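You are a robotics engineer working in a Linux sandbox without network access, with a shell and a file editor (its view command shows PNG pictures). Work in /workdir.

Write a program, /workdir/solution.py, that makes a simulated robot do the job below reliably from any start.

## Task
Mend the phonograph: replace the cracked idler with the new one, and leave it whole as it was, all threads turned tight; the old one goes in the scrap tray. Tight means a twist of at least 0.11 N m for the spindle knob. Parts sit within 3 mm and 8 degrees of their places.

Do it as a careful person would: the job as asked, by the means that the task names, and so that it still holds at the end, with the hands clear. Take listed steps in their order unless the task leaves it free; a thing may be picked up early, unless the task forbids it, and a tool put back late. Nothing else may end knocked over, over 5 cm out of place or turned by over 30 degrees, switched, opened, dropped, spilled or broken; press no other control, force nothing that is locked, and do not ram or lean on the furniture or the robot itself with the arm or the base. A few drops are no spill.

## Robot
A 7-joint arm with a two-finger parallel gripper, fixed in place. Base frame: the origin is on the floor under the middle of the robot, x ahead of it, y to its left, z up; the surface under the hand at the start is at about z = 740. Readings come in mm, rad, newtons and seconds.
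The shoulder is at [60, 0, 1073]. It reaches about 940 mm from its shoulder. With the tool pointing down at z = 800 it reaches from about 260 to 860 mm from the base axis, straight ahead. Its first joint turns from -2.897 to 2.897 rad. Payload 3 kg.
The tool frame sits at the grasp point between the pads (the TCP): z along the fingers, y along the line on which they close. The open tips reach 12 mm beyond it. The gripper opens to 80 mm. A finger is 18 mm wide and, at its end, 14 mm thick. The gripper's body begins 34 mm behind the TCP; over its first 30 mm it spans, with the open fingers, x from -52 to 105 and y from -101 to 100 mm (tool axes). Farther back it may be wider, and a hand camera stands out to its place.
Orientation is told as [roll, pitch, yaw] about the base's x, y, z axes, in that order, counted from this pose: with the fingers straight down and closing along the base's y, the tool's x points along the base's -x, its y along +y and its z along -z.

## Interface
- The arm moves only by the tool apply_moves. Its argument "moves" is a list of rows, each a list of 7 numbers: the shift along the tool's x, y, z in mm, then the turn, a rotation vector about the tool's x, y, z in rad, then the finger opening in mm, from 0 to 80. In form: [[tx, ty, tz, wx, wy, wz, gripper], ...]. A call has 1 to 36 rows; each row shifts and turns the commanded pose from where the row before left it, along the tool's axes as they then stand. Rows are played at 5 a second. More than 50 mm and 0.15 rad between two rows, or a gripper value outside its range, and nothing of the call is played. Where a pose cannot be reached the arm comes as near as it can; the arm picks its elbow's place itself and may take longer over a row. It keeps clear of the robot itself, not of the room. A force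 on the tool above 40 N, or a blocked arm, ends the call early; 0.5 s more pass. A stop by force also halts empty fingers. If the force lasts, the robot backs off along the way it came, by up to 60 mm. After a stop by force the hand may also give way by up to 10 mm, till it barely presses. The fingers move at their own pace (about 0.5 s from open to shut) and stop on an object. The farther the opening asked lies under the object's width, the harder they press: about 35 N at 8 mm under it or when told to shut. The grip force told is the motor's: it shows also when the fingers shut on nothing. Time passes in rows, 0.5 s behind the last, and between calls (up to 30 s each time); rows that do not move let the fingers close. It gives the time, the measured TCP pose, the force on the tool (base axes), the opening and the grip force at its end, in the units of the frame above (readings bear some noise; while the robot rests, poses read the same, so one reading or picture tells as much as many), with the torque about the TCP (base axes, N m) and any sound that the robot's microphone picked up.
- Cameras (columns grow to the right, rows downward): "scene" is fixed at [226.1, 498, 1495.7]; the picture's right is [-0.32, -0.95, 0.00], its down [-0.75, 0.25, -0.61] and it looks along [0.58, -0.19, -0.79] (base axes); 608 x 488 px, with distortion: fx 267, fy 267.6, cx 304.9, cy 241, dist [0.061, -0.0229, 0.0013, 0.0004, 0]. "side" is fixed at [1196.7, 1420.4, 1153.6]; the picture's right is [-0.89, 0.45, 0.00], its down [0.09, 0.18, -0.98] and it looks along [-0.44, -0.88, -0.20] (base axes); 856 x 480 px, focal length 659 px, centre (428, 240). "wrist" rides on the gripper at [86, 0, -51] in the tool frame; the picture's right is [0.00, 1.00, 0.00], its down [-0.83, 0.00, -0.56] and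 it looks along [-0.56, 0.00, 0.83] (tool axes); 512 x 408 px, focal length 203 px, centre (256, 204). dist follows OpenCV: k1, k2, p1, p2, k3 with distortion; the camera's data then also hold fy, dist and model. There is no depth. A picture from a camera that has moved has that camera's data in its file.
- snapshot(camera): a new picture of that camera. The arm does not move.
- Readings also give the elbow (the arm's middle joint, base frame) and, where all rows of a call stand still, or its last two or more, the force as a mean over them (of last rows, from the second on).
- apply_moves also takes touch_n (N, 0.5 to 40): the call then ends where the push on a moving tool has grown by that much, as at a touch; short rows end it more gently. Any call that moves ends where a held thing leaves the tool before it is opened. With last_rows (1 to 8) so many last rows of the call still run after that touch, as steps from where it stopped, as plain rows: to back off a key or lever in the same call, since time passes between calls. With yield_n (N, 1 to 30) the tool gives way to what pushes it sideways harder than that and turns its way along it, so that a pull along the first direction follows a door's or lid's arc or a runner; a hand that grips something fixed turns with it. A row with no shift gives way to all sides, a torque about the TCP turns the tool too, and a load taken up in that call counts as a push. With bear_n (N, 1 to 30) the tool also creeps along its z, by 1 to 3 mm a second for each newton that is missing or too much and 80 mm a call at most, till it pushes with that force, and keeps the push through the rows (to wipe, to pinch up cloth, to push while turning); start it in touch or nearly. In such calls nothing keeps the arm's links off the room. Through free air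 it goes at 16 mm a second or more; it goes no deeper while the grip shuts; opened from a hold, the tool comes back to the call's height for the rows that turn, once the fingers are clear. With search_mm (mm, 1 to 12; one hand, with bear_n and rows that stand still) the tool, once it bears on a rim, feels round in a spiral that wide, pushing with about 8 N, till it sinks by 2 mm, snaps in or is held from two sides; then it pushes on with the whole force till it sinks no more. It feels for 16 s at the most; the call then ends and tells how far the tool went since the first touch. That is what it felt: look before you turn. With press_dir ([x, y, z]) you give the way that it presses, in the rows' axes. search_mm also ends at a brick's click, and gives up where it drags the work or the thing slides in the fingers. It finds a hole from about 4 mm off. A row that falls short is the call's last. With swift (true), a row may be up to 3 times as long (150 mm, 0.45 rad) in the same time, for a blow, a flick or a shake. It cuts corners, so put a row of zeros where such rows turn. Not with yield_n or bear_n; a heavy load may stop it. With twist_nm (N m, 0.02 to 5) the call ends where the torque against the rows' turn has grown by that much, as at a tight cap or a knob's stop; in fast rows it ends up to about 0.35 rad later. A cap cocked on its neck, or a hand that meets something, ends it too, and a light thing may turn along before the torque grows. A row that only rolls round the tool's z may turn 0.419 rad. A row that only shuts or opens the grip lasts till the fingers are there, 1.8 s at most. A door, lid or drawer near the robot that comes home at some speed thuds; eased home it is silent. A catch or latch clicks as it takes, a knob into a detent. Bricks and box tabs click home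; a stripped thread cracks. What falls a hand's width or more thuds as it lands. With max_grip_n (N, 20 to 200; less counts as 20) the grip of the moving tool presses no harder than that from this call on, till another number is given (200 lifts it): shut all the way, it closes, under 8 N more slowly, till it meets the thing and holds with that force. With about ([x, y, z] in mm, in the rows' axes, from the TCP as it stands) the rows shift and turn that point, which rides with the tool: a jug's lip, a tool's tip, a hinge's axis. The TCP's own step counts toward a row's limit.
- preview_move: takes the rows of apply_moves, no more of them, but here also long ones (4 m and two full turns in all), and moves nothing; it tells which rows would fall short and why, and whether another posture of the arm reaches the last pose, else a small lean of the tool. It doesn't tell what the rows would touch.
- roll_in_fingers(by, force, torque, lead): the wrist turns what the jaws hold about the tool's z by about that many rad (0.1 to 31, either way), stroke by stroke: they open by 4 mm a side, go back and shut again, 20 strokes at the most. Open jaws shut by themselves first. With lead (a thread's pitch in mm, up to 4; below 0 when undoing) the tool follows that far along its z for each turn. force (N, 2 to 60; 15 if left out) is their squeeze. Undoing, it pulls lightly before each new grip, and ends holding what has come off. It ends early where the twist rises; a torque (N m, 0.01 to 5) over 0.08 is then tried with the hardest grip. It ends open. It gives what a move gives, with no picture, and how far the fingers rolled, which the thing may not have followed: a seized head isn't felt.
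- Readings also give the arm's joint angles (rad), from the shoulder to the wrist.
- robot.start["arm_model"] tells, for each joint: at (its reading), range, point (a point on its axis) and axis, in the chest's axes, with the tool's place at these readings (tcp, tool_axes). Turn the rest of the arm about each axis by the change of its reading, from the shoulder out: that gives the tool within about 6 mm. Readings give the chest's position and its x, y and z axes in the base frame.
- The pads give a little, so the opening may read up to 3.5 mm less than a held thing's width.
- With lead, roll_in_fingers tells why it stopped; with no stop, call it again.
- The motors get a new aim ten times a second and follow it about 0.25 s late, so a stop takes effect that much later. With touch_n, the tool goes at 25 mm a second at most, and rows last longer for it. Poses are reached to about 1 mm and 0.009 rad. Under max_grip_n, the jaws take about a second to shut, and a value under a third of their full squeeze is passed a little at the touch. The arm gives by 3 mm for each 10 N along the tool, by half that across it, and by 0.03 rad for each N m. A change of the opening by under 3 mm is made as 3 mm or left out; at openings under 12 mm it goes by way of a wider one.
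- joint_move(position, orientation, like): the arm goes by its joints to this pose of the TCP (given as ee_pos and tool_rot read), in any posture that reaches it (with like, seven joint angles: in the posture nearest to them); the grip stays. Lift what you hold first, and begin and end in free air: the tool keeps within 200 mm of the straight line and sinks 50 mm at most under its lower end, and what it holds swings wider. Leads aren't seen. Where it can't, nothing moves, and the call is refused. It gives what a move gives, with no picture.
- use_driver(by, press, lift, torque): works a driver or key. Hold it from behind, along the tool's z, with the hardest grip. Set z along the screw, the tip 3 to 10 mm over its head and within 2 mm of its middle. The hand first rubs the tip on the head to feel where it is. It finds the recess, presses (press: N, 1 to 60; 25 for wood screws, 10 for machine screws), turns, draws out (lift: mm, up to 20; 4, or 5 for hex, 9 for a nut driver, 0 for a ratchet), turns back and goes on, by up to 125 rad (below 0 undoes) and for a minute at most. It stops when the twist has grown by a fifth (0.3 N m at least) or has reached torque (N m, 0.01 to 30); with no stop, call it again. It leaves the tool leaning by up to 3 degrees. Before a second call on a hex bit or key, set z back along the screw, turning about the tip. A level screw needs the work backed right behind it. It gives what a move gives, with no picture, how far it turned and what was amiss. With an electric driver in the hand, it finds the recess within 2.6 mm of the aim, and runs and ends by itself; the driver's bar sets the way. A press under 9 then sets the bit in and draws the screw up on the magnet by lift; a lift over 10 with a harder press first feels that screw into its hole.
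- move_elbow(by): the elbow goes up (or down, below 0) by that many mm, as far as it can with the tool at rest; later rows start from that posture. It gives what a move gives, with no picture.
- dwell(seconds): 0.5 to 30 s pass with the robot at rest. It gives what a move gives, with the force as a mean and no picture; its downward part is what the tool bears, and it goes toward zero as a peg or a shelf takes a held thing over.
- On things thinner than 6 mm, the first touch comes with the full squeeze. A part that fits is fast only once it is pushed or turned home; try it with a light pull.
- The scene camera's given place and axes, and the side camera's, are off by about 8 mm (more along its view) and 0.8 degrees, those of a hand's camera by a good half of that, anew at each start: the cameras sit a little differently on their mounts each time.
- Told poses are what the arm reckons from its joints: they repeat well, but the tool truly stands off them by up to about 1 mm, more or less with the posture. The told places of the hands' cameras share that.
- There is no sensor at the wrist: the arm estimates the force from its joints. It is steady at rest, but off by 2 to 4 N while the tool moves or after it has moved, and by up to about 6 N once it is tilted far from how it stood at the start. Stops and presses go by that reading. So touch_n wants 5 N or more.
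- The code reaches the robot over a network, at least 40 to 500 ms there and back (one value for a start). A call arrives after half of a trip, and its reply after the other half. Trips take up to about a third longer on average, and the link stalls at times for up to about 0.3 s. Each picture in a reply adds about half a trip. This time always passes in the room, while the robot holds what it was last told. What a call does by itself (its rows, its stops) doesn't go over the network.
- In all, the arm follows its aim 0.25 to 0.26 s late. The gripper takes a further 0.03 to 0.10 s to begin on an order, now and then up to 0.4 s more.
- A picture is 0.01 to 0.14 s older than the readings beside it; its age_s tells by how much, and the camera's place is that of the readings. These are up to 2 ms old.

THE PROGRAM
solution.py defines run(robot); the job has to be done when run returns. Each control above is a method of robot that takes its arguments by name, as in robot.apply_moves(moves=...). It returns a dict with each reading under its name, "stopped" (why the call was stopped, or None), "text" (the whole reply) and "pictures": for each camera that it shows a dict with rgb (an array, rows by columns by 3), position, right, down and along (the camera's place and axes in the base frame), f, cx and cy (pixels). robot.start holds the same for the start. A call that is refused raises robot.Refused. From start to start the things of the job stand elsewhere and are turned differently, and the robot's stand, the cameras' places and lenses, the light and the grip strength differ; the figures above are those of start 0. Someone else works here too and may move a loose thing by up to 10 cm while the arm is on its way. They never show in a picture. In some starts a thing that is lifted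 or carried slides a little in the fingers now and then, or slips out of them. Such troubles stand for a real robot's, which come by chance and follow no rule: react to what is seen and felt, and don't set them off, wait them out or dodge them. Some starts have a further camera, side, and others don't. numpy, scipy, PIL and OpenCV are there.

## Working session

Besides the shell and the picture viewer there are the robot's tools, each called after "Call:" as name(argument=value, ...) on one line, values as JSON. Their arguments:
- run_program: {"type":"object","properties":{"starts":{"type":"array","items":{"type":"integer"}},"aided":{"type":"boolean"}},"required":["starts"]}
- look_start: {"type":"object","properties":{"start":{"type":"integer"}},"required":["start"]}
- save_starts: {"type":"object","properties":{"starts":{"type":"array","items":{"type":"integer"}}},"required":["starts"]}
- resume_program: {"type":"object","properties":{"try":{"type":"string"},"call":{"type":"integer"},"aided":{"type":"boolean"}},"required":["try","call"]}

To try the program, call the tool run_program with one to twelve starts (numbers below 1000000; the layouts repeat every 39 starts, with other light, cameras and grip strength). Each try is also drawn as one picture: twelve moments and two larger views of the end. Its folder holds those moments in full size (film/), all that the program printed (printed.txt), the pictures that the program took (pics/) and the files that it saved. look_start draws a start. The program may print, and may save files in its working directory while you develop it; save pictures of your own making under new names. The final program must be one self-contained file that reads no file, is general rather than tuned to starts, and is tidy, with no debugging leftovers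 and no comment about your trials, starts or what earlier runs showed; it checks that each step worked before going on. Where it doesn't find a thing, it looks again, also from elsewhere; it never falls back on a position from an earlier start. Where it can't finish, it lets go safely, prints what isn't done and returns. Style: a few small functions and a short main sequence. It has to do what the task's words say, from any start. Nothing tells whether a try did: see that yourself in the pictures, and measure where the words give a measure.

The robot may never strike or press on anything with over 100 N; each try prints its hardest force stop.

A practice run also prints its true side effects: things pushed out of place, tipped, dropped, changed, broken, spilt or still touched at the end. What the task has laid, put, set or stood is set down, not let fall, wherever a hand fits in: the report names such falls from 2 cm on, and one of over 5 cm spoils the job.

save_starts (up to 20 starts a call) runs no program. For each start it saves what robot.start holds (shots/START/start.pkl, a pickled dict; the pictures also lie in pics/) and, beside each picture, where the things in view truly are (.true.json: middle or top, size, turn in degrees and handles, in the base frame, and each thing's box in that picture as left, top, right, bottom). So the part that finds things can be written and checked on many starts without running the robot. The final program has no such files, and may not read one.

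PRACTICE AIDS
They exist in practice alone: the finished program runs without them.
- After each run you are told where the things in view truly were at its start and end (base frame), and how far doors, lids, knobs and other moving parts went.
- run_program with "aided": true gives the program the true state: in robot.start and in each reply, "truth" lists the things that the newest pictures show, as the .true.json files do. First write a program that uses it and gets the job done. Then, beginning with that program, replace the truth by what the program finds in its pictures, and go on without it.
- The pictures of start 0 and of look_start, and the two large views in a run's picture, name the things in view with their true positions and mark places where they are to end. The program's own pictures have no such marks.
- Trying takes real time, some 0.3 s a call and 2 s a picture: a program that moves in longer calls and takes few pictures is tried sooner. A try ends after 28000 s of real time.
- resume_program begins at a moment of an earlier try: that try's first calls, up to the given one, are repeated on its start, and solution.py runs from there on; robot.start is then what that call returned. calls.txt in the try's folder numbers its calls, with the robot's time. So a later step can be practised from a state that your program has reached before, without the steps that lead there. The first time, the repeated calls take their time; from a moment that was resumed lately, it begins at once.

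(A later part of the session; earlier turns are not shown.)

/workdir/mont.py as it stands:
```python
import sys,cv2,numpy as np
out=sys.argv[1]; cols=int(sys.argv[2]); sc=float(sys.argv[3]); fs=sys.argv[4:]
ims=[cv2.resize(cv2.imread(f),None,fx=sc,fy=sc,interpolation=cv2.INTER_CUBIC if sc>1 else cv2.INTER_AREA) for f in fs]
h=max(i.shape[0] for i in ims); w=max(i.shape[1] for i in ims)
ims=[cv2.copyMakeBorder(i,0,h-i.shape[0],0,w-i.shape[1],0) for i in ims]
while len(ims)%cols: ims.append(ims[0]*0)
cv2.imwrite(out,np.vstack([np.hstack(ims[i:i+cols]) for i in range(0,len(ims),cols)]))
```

View /workdir/pics/a.png

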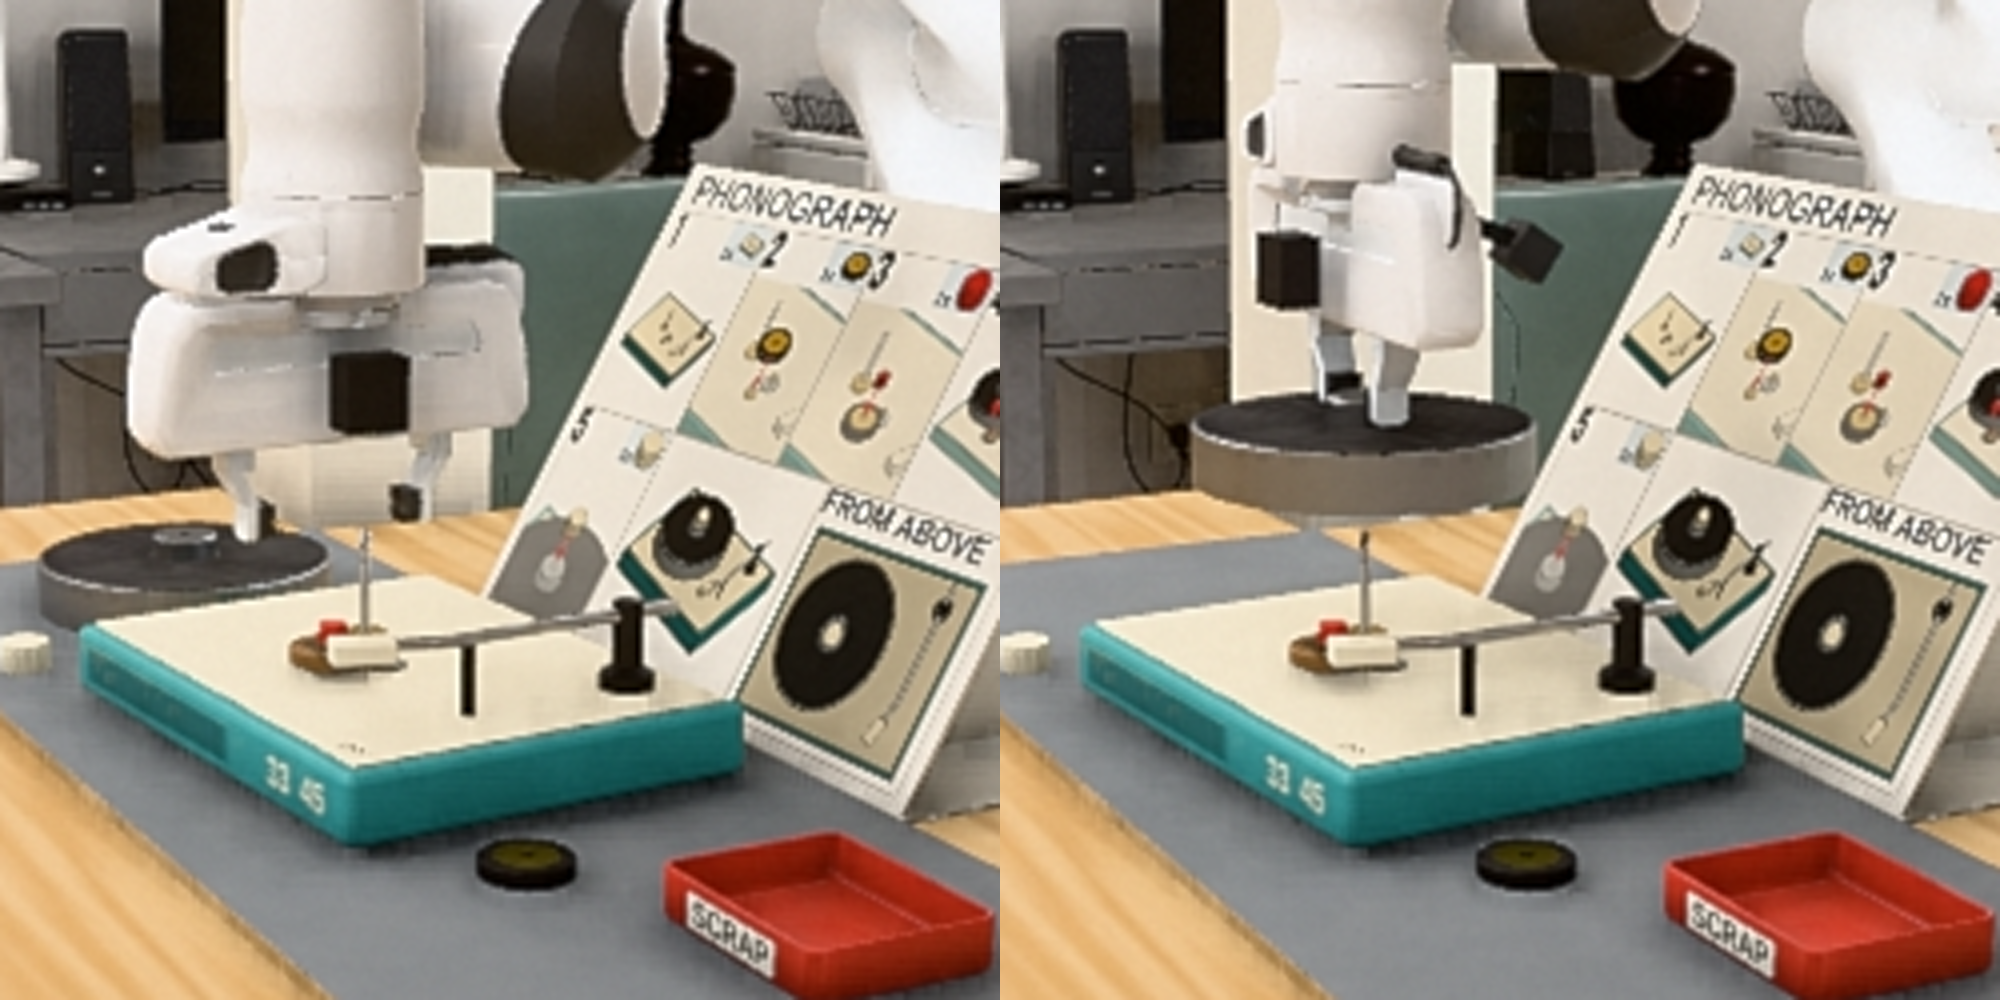

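```bash
cd /workdir; R=runs/007_start0; cat > crop.py <<'E'
import sys,cv2,numpy as np
out=sys.argv[1]; cols=int(sys.argv[2]); sc=float(sys.argv[3]); x0,y0,x1,y1=map(int,sys.argv[4].split(',')); fs=sys.argv[5:]
ims=[]
for f in fs:
    i=cv2.resize(cv2.imread(f)[y0:y1,x0:x1],None,fx=sc,fy=sc,interpolation=cv2.INTER_CUBIC)
    cv2.putText(i,f.split('/')[-1][:-4],(4,16),0,.55,(255,0,255),2); ims.append(i)
while len(ims)%cols: ims.append(ims[0]*0)
cv2.imwrite(out,np.vstack([np.hstack(ims[i:i+cols]) for i in range(0,len(ims),cols)]))
E
python3 crop.py pics/a.png 3 3 156,140,356,340 $R/b[0-8].png; python3 mont.py pics/b.png 2 1.3 $R/b9.png $R/film/11*; tail -50 $R/calls.txt | tr '\n' ';'
```

```text
41 229.0 s snapshot;42 232.3 s apply_moves;43 233.5 s dwell;44 237.0 s apply_moves;45 237.2 s snapshot;46 237.5 s preview_move;47 237.8 s preview_move;48 238.0 s preview_move;49 238.2 s preview_move;50 238.5 s preview_move;51 238.8 s preview_move;52 239.0 s preview_move;53 239.3 s preview_move;54 239.5 s preview_move;55 239.7 s preview_move;56 240.0 s preview_move;57 240.2 s preview_move;58 241.6 s apply_moves;59 241.8 s snapshot;60 243.5 s apply_moves;61 243.7 s snapshot;62 244.9 s apply_moves;63 246.2 s apply_moves;64 247.6 s apply_moves;65 248.9 s apply_moves;66 250.2 s apply_moves;67 251.5 s apply_moves;68 252.8 s apply_moves;69 253.1 s snapshot;70 254.3 s apply_moves;71 255.2 s apply_moves;72 256.5 s apply_moves;73 256.7 s snapshot;74 258.0 s apply_moves;75 259.4 s apply_moves;76 259.6 s snapshot;77 260.9 s apply_moves;78 261.1 s snapshot;79 262.9 s apply_moves;80 263.2 s snapshot;81 264.9 s apply_moves;82 266.2 s apply_moves;83 267.5 s apply_moves;84 268.9 s apply_moves;85 270.6 s apply_moves;86 270.8 s snapshot;87 271.9 s apply_moves;88 274.8 s apply_moves;89 275.1 s snapshot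;90 277.3 s apply_moves;
```

View /workdir/pics/a.png

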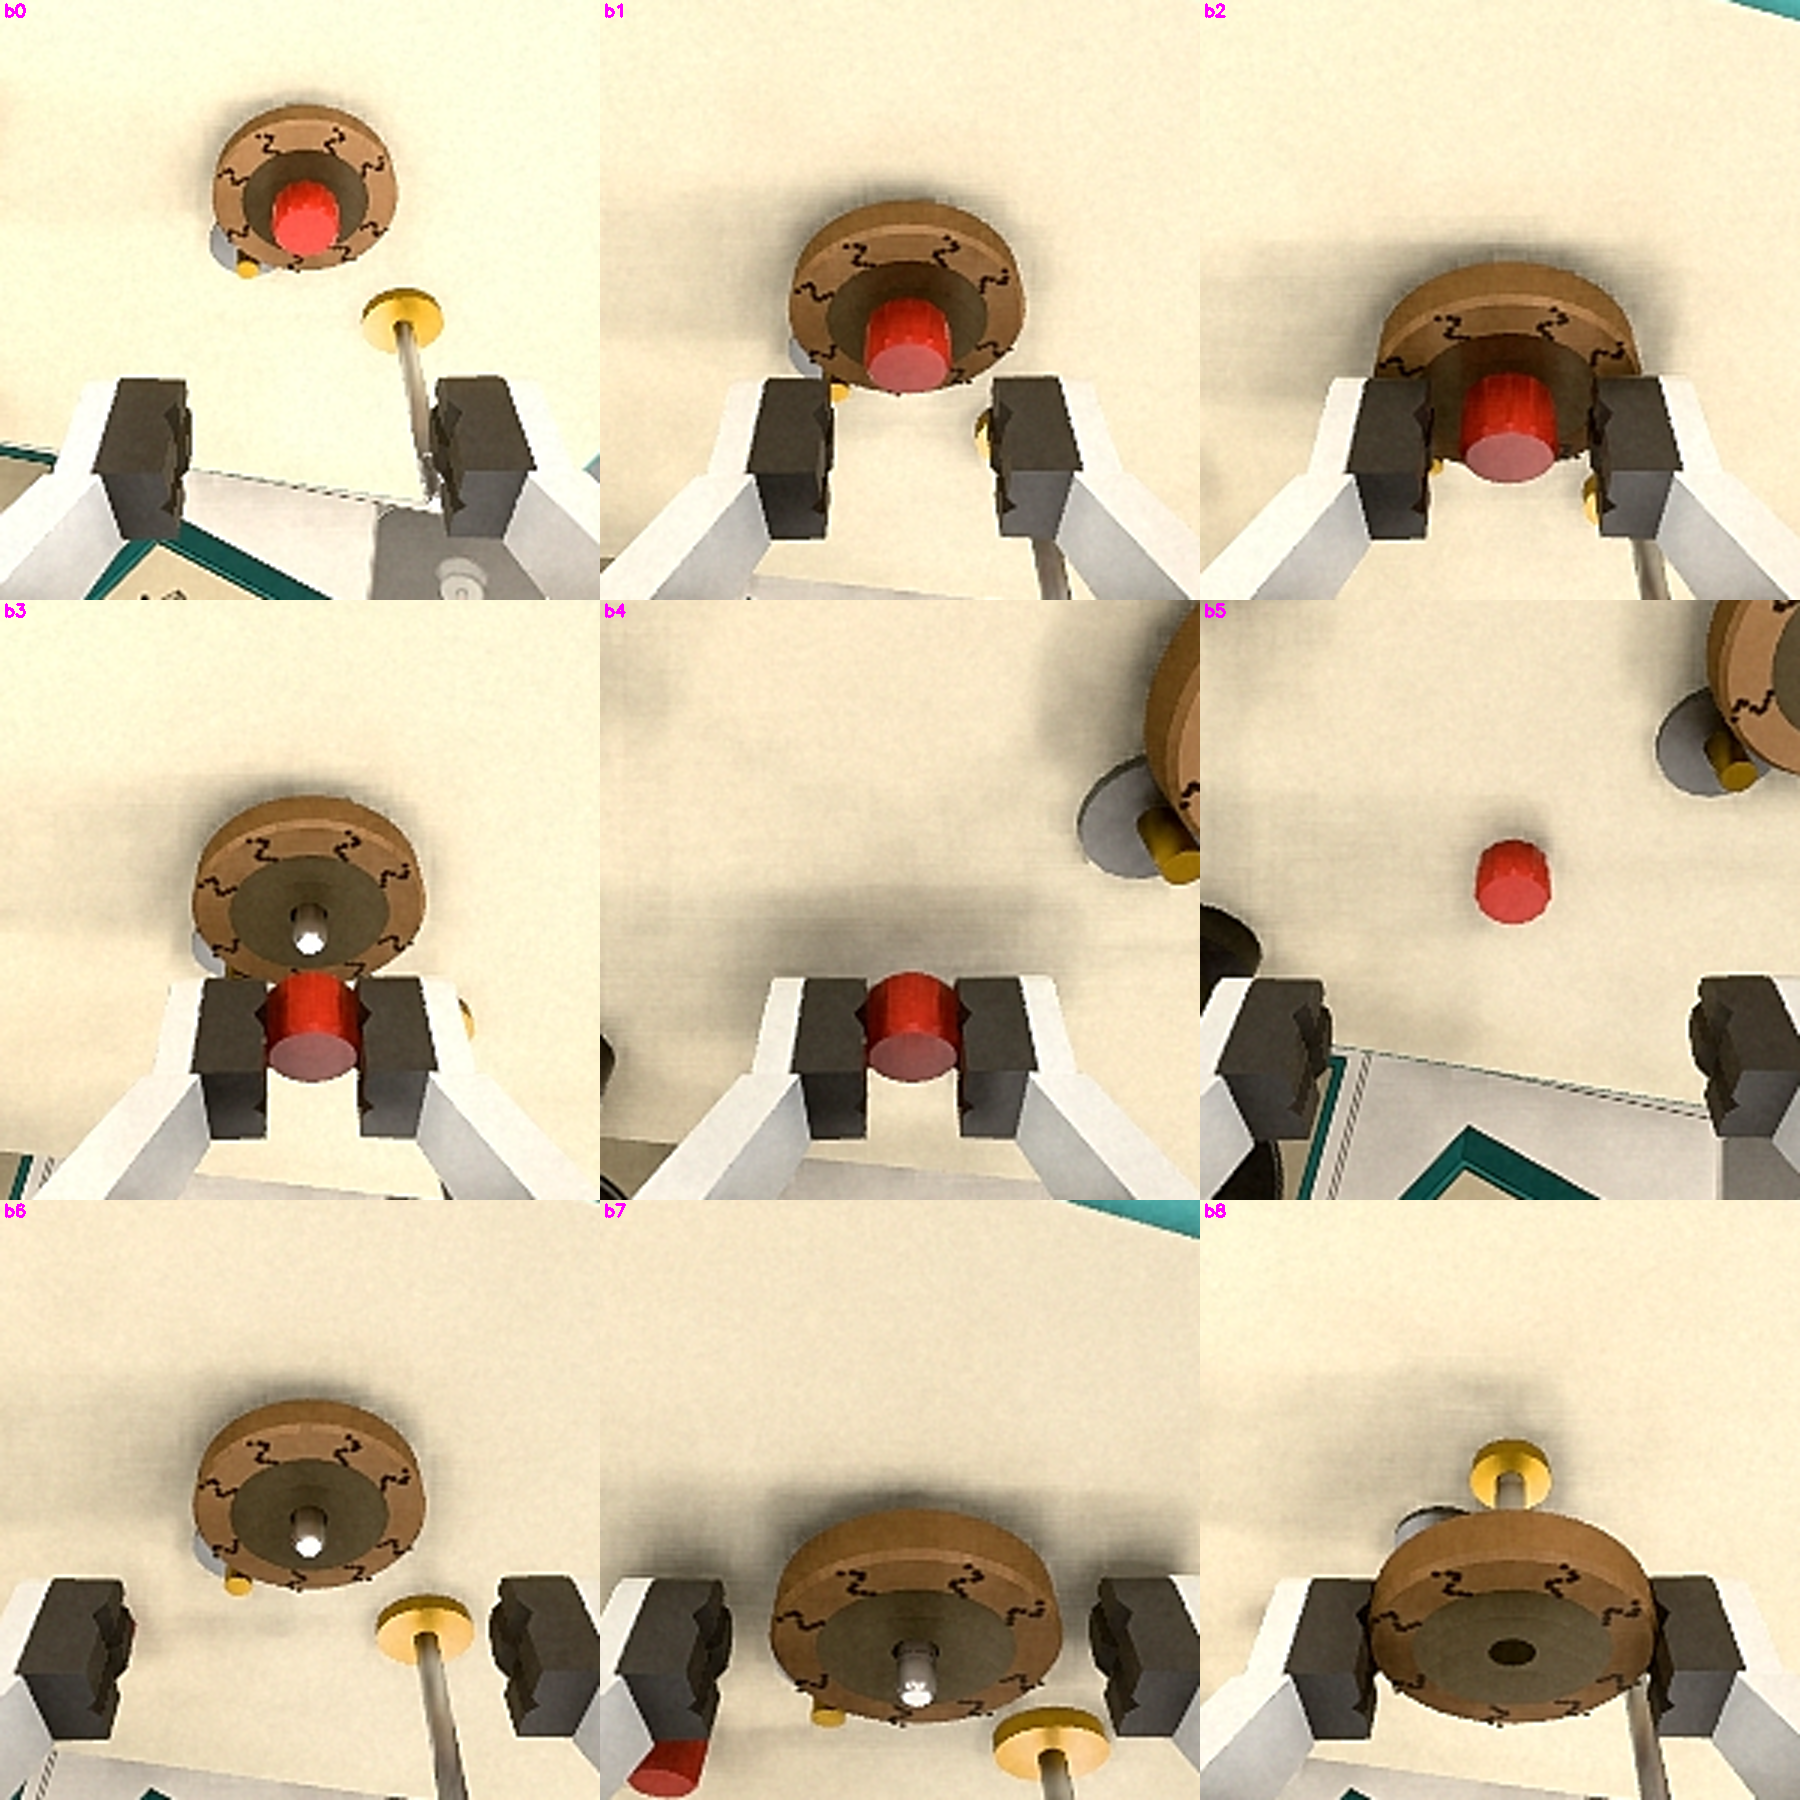

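View /workdir/pics/b.png

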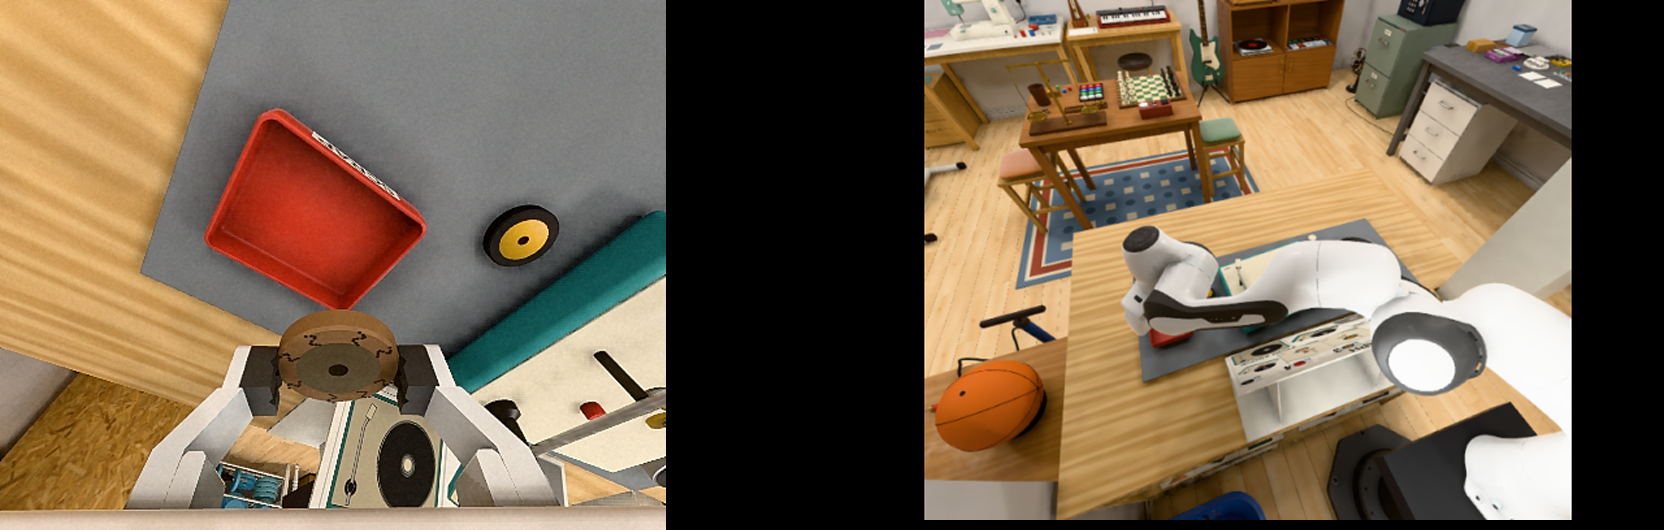

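```bash
cd /workdir; cat > lib0.py <<'E'
import numpy as np, cv2, pickle
from scipy.spatial.transform import Rotation as Rot
R0=np.diag([-1.,1.,-1.]); Z=np.array([0,0,1.])
def ori(a): return Rot.from_euler('xyz',a).as_matrix()@R0
class Arm:
    def __init__(s,robot):
        s.r=robot; s.last=robot.start; s.g=80.
        if 'ee_pos' not in s.last: s.last=robot.dwell(seconds=0.5)
        s.sync()
    @property
    def p(s): return np.array(s.last['ee_pos'],float)
    def sync(s):
        s.c=s.p; s.a=np.array(s.last['tool_rot'],float)
        guess=np.arctan2(s.c[1],s.c[0])-s.last['joint angles'][6]
        s.a[2]+=2*np.pi*np.round((guess-s.a[2])/(2*np.pi))
    def log(s,tag):
        l=s.last
        known=('clock','ee_pos','tool_rot','wrist_force','moment','grip_width','finger_force','joint a','elbow','joints allow','chest','mean force')
        print(tag,'t',l['clock'],'p',l['ee_pos'],'r',l['tool_rot'],'F',l.get('mean force',l['wrist_force']),'M',l['moment'],'w',l['grip_width'],l['finger_force'],'q',[round(l['joint angles'][i],2) for i in(0,2,6)],'el',np.round(l['elbow']).astype(int),[x.replace('the force on the tool changed by as much as was asked; the commanded pose now lies on the row\'s line, as far along as the tool got','TOUCH') for x in l['text'].split('\n') if not x.startswith(known)] or '')
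    def play(s,rows,**kw):
        s.last=s.r.apply_moves(moves=[[float(v) for v in r] for r in rows],**kw)
        return s.last['stopped']
    def go(s,p=None,yaw=None,lean=None,g=None,step=45,tail=0,**kw):
        if g is not None: s.g=g
        p=s.c if p is None else np.array(p,float)
        a0=s.a; a1=np.array([0,(a0[1] if abs(a0[1])>.04 else 0) if lean is None else lean,a0[2] if yaw is None else yaw]); rows=[]; c0=s.c
        n=int(max(1,np.ceil(np.linalg.norm(p-s.c)/step),np.ceil(np.linalg.norm(a1-a0)/.145)))
        for i in range(n):
            A=ori(a0+(a1-a0)*i/n); B=ori(a0+(a1-a0)*(i+1)/n)
            rows.append([*(A.T@(p-s.c)/n),*Rot.from_matrix(A.T@B).as_rotvec(),s.g])
        rows+=[[0,0,0,0,0,0,s.g]]*tail
        s.c,s.a=p,a1
        for i in range(0,len(rows),36):
            if s.play(rows[i:i+36],**kw): break
        st=s.last['stopped']
        if st and 'line' in st:
            d=p-c0; s.c=c0+d*np.clip((s.p-c0)@d/(d@d),0,1)
        elif st: s.sync()
        s.log('go %s %.2f'%(np.round(p,1),a1[2]))
        if st and not kw: raise RuntimeError(s.last['text'])
        return st
    def spin(s,by,step=.41,tail=0,**kw):
        n=int(np.ceil(abs(by)/step))
        st=s.play([[0,0,0,0,0,-by/n,s.g]]*n+[[0,0,0,0,0,0,s.g]]*tail,**kw); s.a=s.a+[0,0,by]
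        if st: s.sync()
        s.log('spin %.2f'%by); return st
    def grip(s,g,n=1,**kw):
        s.g=g
        s.play([[0,0,0,0,0,0,g]]*n,**kw); s.log('grip'); return s.last
    def bear(s,n=2,**kw):
        s.play([[0,0,0,0,0,0,s.g]]*n,**kw); s.log('bear %s'%kw); s.sync()
    def elbow(s,by):
        s.last=s.r.move_elbow(by=by); s.log('elbow')
    def snap(s,name,cam='wrist'):
        r=s.r.snapshot(camera=cam)
        pic=r['pictures'][cam]
        pickle.dump(dict(pic=pic,ee=s.last['ee_pos'],rot=s.last['tool_rot'],w=s.last['grip_width'],truth=r.get('truth')),open(name+'.pkl','wb'))
        cv2.imwrite(name+'.png',pic['rgb'][:,:,::-1])
        return r
    def truth(s,*names):
        print('   truth',[(t['name'],t['centre'],t['foot_top_z'],t['tilt'],t['yaw']) for t in s.last.get('truth',[]) if any(n in t['name'] for n in names)])
E
cat lib0.py > solution.py; cat >> solution.py <<'E'
def run(robot):
    a=Arm(robot); a.g=0
    Y=np.radians(200); P=np.array([666.3,288.8,0])
    a.go(P+865*Z,Y)
    a.elbow(100)
    a.go([597,605,865],np.radians(215),0.27)
    a.snap('c0'); a.snap('c0s','side')
    a.go([597,605,790])
    a.go([597,605,760],step=4,touch_n=5)
    a.grip(52)
    a.go([597,605,850])
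    a.go([666.5,485.5,850],np.radians(228),0,g=60)
    a.snap('c1'); a.truth('idler')
    a.go([666.5,485.5,790])
    a.snap('c2')
    a.go([666.5,485.5,762.5],step=6,touch_n=8)
    a.snap('c3'); a.snap('c3s','side')
    a.grip(0)
    a.go([666.5,485.5,865])
    a.go(P+865*Z,Y)
    a.go(P+835*Z)
    a.snap('c4')
    for dx,dy in ((0,0),(1,0),(0,1),(-1.5,0),(0,-2),(2.5,0)):
        a.go(P+[dx,dy,828])
        a.go(P+[dx,dy,803],step=4,touch_n=6)
        a.go(a.c*[1,1,0]+828*Z)
    a.go(P+[2,2,828])
    a.go(P+[2,2,803],step=4,touch_n=6)
    a.bear(bear_n=10,search_mm=4)
    a.snap('c5'); a.truth('idler')
E
```

```text
(no output)
```

Call:
resume_program(try="007_start0", call=87, aided=true)

```text
start 0: the program ran to its end; ended at 336 s after 43 calls; force stops 0; side effects: rp case is still touched; picture: runs/008_start0/film.png
truly, at the start (base frame, mm): phonograph case middle [630.0, 284.0, 797.0], turned 94.0 degrees; new idler middle [667.0, 485.0, 753.0], turned 90.0 degrees; phonograph platter middle [628.0, 243.0, 814.0], turned 94.0 degrees; spindle knob middle [628.0, 243.0, 844.0], turned 94.0 degrees; scrap tray top [597.0, 605.0, 753.0], turned 90.0 degrees; phonograph leaflet middle [372.0, 275.0, 873.0], turned 90.0 degrees; project board middle [637.0, 275.0, 744.0], turned 90.0 degrees
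truly, at the end (base frame, mm): phonograph case middle [630.0, 284.0, 797.0], turned 94.0 degrees; new idler middle [691.0, 557.0, 753.0], turned 80.0 degrees; phonograph platter middle [630.0, -1.0, 770.0], turned 94.0 degrees; idler cap middle [601.0, 319.0, 794.0], turned 94.0 degrees; spindle knob middle [760.0, 90.0, 757.0], turned -83.0 degrees; cracked idler middle [602.0, 607.0, 757.0], turned 109.0 degrees; scrap tray top [597.0, 605.0, 753.0], turned 90.0 degrees; project board middle [637.0, 275.0, 744.0], turned 90.0 degrees; phonograph leaflet middle [372.0, 275.0, 873.0], turned 90.0 degrees; scrap tray middle [597.0, 605.0, 761.0], turned 90.0 degrees
-0.002, -2.792] F [-0.9, 1.2, -1.4] M [-0.24, -0.02, 0.06] w 0.0 26.7 q [0.18, 0.29, -2.88] el [ 318   72 1260] 
go [664.8 288.8 803. ] 3.49 t 307.5 p [664.9, 289.7, 821.2] r [-0.002, -0.002, -2.792] F [-1.9, 0.6, 0.1] M [-0.21, -0.02, 0.1] w 0.0 26.4 q [0.18, 0.29, -2.88] el [ 320   73 1256] ['stopped in row 4: TOUCH']
go [664.8 288.8 828. ] 3.49 t 308.4 p [664.5, 289.5, 827.4] r [-0.002, -0.003, -2.792] F [-1.0, 1.0, -1.7] M [-0.29, -0.09, 0.05] w 0.0 27.5 q [0.18, 0.29, -2.88] el [ 318   72 1260] 
go [666.3 286.8 828. ] 3.49 t 309.4 p [666.4, 286.8, 827.6] r [-0.002, -0.002, -2.792] F [-0.5, 1.2, -2.1] M [-0.19, 0.07, 0.14] w 0.0 27.7 q [0.18, 0.29, -2.88] el [ 318   71 1260] 
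go [666.3 286.8 803. ] 3.49 t 311.0 p [666.6, 287.3, 821.1] r [-0.002, -0.002, -2.792] F [-2.4, 1.0, 0.6] M [-0.33, -0.1, 0.01] w 0.0 26.9 q [0.18, 0.29, -2.88] el [ 321   72 1256] ['stopped in row 5: TOUCH']
go [666.3 286.8 828. ] 3.49 t 312.0 p [666.3, 287.2, 827.5] r [-0.002, -0.002, -2.792] F [0.7, 0.8, -2.1] M [-0.17, 0.26, 0.1] w 0.0 26.7 q [0.18, 0.3, -2.88] el [ 319   71 1259] 
go [668.8 288.8 828. ] 3.49 t 313.0 p [668.1, 288.9, 827.3] r [-0.002, -0.002, -2.792] F [-0.8, 1.3, -2.3] M [-0.39, -0.03, -0.03] w 0.0 27.3 q [0.18, 0.3, -2.88] el [ 320   71 1258] 
go [668.8 288.8 803. ] 3.49 t 314.6 p [668.4, 289.3, 821.3] r [-0.002, -0.003, -2.792] F [-1.2, 1.7, 0.0] M [-0.34, -0.14, -0.01] w 0.0 27.1 q [0.18, 0.3, -2.88] el [ 322   72 1254] ['stopped in row 4: TOUCH']
go [668.8 288.8 828. ] 3.49 t 315.5 p [668.2, 289.1, 827.1] r [-0.002, -0.002, -2.792] F [-0.4, 1.6, -0.6] M [-0.23, -0.06, 0.15] w 0.0 27.6 q [0.18, 0.3, -2.88] el [ 320   71 1257] 
go [668.3 290.8 828. ] 3.49 t 316.5 p [667.9, 291.4, 827.5] r [-0.002, -0.002, -2.792] F [-0.8, 1.3, -0.6] M [-0.38, 0.05, 0.05] w 0.0 27.2 q [0.18, 0.3, -2.88] el [ 320   72 1257] 
go [668.3 290.8 803. ] 3.49 t 318.1 p [668.4, 291.4, 821.3] r [-0.002, -0.002, -2.792] F [-0.5, 0.6, -0.2] M [-0.27, -0.01, 0.1] w 0.0 28.0 q [0.18, 0.3, -2.87] el [ 322   73 1253] ['stopped in row 5: TOUCH']
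bear {'bear_n': 10, 'search_mm': 4} t 335.5 p [665.8, 286.8, 821.1] r [-0.009, 0.003, -2.836] F [-1.33, 1.38, 6.65] M [-0.37, 0.03, 0.09] w 0.0 27.1 q [0.16, 0.31, -2.83] el [ 321   68 1256] ['the tool went since the first touch: [-2.9, -4.8, 0.0]']
   truth [('new idler', [691.0, 557.0, 753.0], [749.0, 758.0], 0, 80.0), ('idler cap', [601.0, 319.0, 794.0], [789.0, 799.0], 0, 94.0), ('cracked idler', [602.0, 607.0, 757.0], [753.0, 762.0], 0, 109.0)]
```

```bash
cd /workdir; R=$(ls -d runs/* | tail -1); cut -c1-330 $R/printed.txt; rm -f pics/a.png; python3 mont.py pics/a.png 3 1.2 $R/c?.png $R/c?s.png; tail -3 $R/calls.txt
```

```text
go [666.3 288.8 865. ] 3.49 t 272.8 p [666.5, 288.7, 864.9] r [-0.005, -0.003, -2.791] F [0.7, 0.7, -1.6] M [-0.18, 0.18, -0.02] w 41.9 35.5 q [-0.16, 0.72, -2.69] el [ 332   10 1253] 
elbow t 274.4 p [666.2, 289.1, 865.4] r [-0.005, -0.003, -2.791] F [0.4, 3.2, -1.8] M [-0.45, -0.01, 0.03] w 41.9 35.0 q [0.23, 0.25, -2.93] el [ 302   77 1279] ['out of reach, approached as far as the arm can: row 1']
go [597. 605. 865.] 3.75 t 276.7 p [597.5, 605.8, 865.3] r [0.0, 0.274, -2.536] F [-1.9, 0.9, -0.5] M [-0.12, -0.1, 0.11] w 41.9 34.9 q [0.68, 0.26, -2.69] el [ 285  210 1183] 
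go [597. 605. 790.] 3.75 t 278.6 p [597.8, 606.2, 791.6] r [-0.001, 0.274, -2.536] F [-0.7, 0.3, -0.3] M [-0.07, 0.11, -0.01] w 41.9 34.7 q [0.7, 0.23, -2.68] el [ 292  220 1138] 
go [597. 605. 760.] 3.75 t 280.9 p [597.8, 605.6, 769.9] r [-0.001, 0.272, -2.538] F [-1.0, 0.7, 1.4] M [-0.13, 0.12, 0.05] w 41.9 35.0 q [0.7, 0.23, -2.67] el [ 294  222 1123] ['stopped in row 8: TOUCH']
grip t 282.0 p [597.8, 605.6, 769.9] r [-0.001, 0.272, -2.538] F [-0.88, 0.83, 1.0] M [-0.09, 0.1, 0.04] w 51.9 0.0 q [0.7, 0.23, -2.67] el [ 294  222 1123] 
go [597. 605. 850.] 3.75 t 283.1 p [598.0, 605.2, 849.7] r [0.0, 0.271, -2.536] F [-0.9, 2.0, -0.1] M [-0.26, 0.22, -0.03] w 51.9 0.0 q [0.67, 0.27, -2.68] el [ 289  210 1174] 
go [666.5 485.5 850. ] 3.98 t 284.6 p [666.2, 485.8, 849.4] r [-0.007, 0.002, -2.304] F [-0.5, 0.9, -1.2] M [-0.2, 0.1, -0.09] w 59.9 0.1 q [0.46, 0.37, -3.17] el [ 327  165 1162] 
   truth [('new idler', [667.0, 485.0, 753.0], [749.0, 758.0], 0, 90.0), ('idler cap', [601.0, 319.0, 794.0], [789.0, 799.0], 0, 94.0), ('cracked idler', [602.0, 607.0, 757.0], [753.0, 762.0], 0, 109.0)]
go [666.5 485.5 790. ] 3.98 t 286.1 p [667.1, 486.7, 790.3] r [-0.003, 0.003, -2.308] F [-0.7, 0.1, -0.5] M [-0.24, 0.01, 0.01] w 59.9 0.0 q [0.48, 0.35, -3.16] el [ 332  173 1126] 
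go [666.5 485.5 762.5] 3.98 t 288.4 p [666.2, 486.0, 762.4] r [-0.003, 0.002, -2.308] F [0.1, -1.1, 0.3] M [0.07, 0.09, -0.12] w 59.9 0.0 q [0.48, 0.34, -3.16] el [ 333  175 1108] 
grip t 290.3 p [667.2, 485.6, 762.0] r [-0.003, 0.002, -2.308] F [-0.43, -0.3, -1.02] M [-0.08, 0.0, -0.04] w 0.0 27.0 q [0.48, 0.34, -3.16] el [ 333  175 1108] 
go [666.5 485.5 865. ] 3.98 t 291.6 p [667.7, 485.7, 864.9] r [-0.003, 0.003, -2.308] F [0.5, 0.4, -0.7] M [-0.21, -0.03, 0.04] w 0.0 26.8 q [0.45, 0.38, -3.16] el [ 326  164 1168] 
go [666.3 288.8 865. ] 3.49 t 293.3 p [666.1, 288.9, 864.9] r [-0.004, 0.0, -2.796] F [-2.4, 1.8, -0.9] M [-0.24, -0.19, 0.15] w 0.0 26.6 q [0.18, 0.3, -2.9] el [ 305   69 1277] 
go [666.3 288.8 835. ] 3.49 t 294.3 p [666.3, 289.5, 835.1] r [-0.002, -0.002, -2.792] F [-1.4, 1.3, -0.5] M [-0.21, -0.13, 0.04] w 0.0 26.9 q [0.19, 0.29, -2.89] el [ 315   73 1263] 
go [666.3 288.8 828. ] 3.49 t 295.6 p [666.5, 289.4, 828.2] r [-0.002, -0.002, -2.792] F [-1.0, -0.3, -0.3] M [-0.09, -0.02, 0.03] w 0.0 27.4 q [0.19, 0.28, -2.88] el [ 318   74 1259] 
go [666.3 288.8 803. ] 3.49 t 297.2 p [666.8, 289.7, 821.1] r [-0.002, -0.002, -2.792] F [-1.1, 0.5, -0.8] M [-0.1, 0.03, 0.11] w 0.0 27.0 q [0.19, 0.28, -2.88] el [ 320   74 1256] ['stopped in row 4: TOUCH']
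go [666.3 288.8 828. ] 3.49 t 298.1 p [666.4, 288.9, 827.8] r [-0.002, -0.002, -2.792] F [-0.4, 0.0, -1.5] M [-0.16, -0.06, 0.07] w 0.0 27.2 q [0.19, 0.29, -2.88] el [ 318   73 1259] 
go [667.3 288.8 828. ] 3.49 t 299.1 p [667.1, 289.1, 827.5] r [-0.002, -0.002, -2.792] F [0.1, -0.9, -0.7] M [0.0, 0.02, 0.06] w 0.0 27.1 q [0.19, 0.29, -2.88] el [ 318   73 1259] 
go [667.3 288.8 803. ] 3.49 t 300.6 p [667.4, 289.2, 821.2] r [-0.002, -0.002, -2.792] F [1.1, -0.7, 1.1] M [-0.02, 0.36, 0.24] w 0.0 27.1 q [0.19, 0.28, -2.88] el [ 321   74 1255] ['stopped in row 4: TOUCH']
go [667.3 288.8 828. ] 3.49 t 301.6 p [667.2, 288.7, 827.3] r [-0.002, -0.003, -2.792] F [0.1, 0.9, -1.1] M [-0.12, 0.01, 0.03] w 0.0 27.2 q [0.19, 0.29, -2.88] el [ 319   73 1259] 
go [666.3 289.8 828. ] 3.49 t 302.5 p [666.1, 290.3, 828.4] r [-0.002, -0.002, -2.792] F [0.6, 2.4, -2.2] M [-0.29, 0.27, 0.0] w 0.0 27.8 q [0.19, 0.29, -2.88] el [ 318   73 1259] 
go [666.3 289.8 803. ] 3.49 t 304.1 p [666.4, 290.7, 821.3] r [-0.002, -0.002, -2.792] F [-1.4, 2.0, -2.3] M [-0.46, -0.1, 0.01] w 0.0 26.9 q [0.19, 0.29, -2.88] el [ 321   74 1255] ['stopped in row 4: TOUCH']
go [666.3 289.8 828. ] 3.49 t 305.0 p [666.4, 290.3, 827.9] r [-0.002, -0.002, -2.792] F [-1.4, 1.5, -1.6] M [-0.19, -0.05, 0.12] w 0.0 27.0 q [0.19, 0.29, -2.88] el [ 319   73 1259] 
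go [664.8 288.8 828. ] 3.49 t 305.9 p [664.9, 289.7, 827.8] r [-0.002, -0.002, -2.792] F [-0.9, 1.2, -1.4] M [-0.24, -0.02, 0.06] w 0.0 26.7 q [0.18, 0.29, -2.88] el [ 318   72 1260] 
go [664.8 288.8 803. ] 3.49 t 307.5 p [664.9, 289.7, 821.2] r [-0.002, -0.002, -2.792] F [-1.9, 0.6, 0.1] M [-0.21, -0.02, 0.1] w 0.0 26.4 q [0.18, 0.29, -2.88] el [ 320   73 1256] ['stopped in row 4: TOUCH']
go [664.8 288.8 828. ] 3.49 t 308.4 p [664.5, 289.5, 827.4] r [-0.002, -0.003, -2.792] F [-1.0, 1.0, -1.7] M [-0.29, -0.09, 0.05] w 0.0 27.5 q [0.18, 0.29, -2.88] el [ 318   72 1260] 
go [666.3 286.8 828. ] 3.49 t 309.4 p [666.4, 286.8, 827.6] r [-0.002, -0.002, -2.792] F [-0.5, 1.2, -2.1] M [-0.19, 0.07, 0.14] w 0.0 27.7 q [0.18, 0.29, -2.88] el [ 318   71 1260] 
go [666.3 286.8 803. ] 3.49 t 311.0 p [666.6, 287.3, 821.1] r [-0.002, -0.002, -2.792] F [-2.4, 1.0, 0.6] M [-0.33, -0.1, 0.01] w 0.0 26.9 q [0.18, 0.29, -2.88] el [ 321   72 1256] ['stopped in row 5: TOUCH']
go [666.3 286.8 828. ] 3.49 t 312.0 p [666.3, 287.2, 827.5] r [-0.002, -0.002, -2.792] F [0.7, 0.8, -2.1] M [-0.17, 0.26, 0.1] w 0.0 26.7 q [0.18, 0.3, -2.88] el [ 319   71 1259] 
go [668.8 288.8 828. ] 3.49 t 313.0 p [668.1, 288.9, 827.3] r [-0.002, -0.002, -2.792] F [-0.8, 1.3, -2.3] M [-0.39, -0.03, -0.03] w 0.0 27.3 q [0.18, 0.3, -2.88] el [ 320   71 1258] 
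go [668.8 288.8 803. ] 3.49 t 314.6 p [668.4, 289.3, 821.3] r [-0.002, -0.003, -2.792] F [-1.2, 1.7, 0.0] M [-0.34, -0.14, -0.01] w 0.0 27.1 q [0.18, 0.3, -2.88] el [ 322   72 1254] ['stopped in row 4: TOUCH']
go [668.8 288.8 828. ] 3.49 t 315.5 p [668.2, 289.1, 827.1] r [-0.002, -0.002, -2.792] F [-0.4, 1.6, -0.6] M [-0.23, -0.06, 0.15] w 0.0 27.6 q [0.18, 0.3, -2.88] el [ 320   71 1257] 
go [668.3 290.8 828. ] 3.49 t 316.5 p [667.9, 291.4, 827.5] r [-0.002, -0.002, -2.792] F [-0.8, 1.3, -0.6] M [-0.38, 0.05, 0.05] w 0.0 27.2 q [0.18, 0.3, -2.88] el [ 320   72 1257] 
go [668.3 290.8 803. ] 3.49 t 318.1 p [668.4, 291.4, 821.3] r [-0.002, -0.002, -2.792] F [-0.5, 0.6, -0.2] M [-0.27, -0.01, 0.1] w 0.0 28.0 q [0.18, 0.3, -2.87] el [ 322   73 1253] ['stopped in row 5: TOUCH']
bear {'bear_n': 10, 'search_mm': 4} t 335.5 p [665.8, 286.8, 821.1] r [-0.009, 0.003, -2.836] F [-1.33, 1.38, 6.65] M [-0.37, 0.03, 0.09] w 0.0 27.1 q [0.16, 0.31, -2.83] el [ 321   68 1256] ['the tool went since the first touch: [-2.9, -4.8, 0.0]']
   truth [('new idler', [691.0, 557.0, 753.0], [749.0, 758.0], 0, 80.0), ('idler cap', [601.0, 319.0, 794.0], [789.0, 799.0], 0, 94.0), ('cracked idler', [602.0, 607.0, 757.0], [753.0, 762.0], 0, 109.0)]
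128 318.1 s apply_moves
129 335.5 s apply_moves
130 335.7 s snapshot
```

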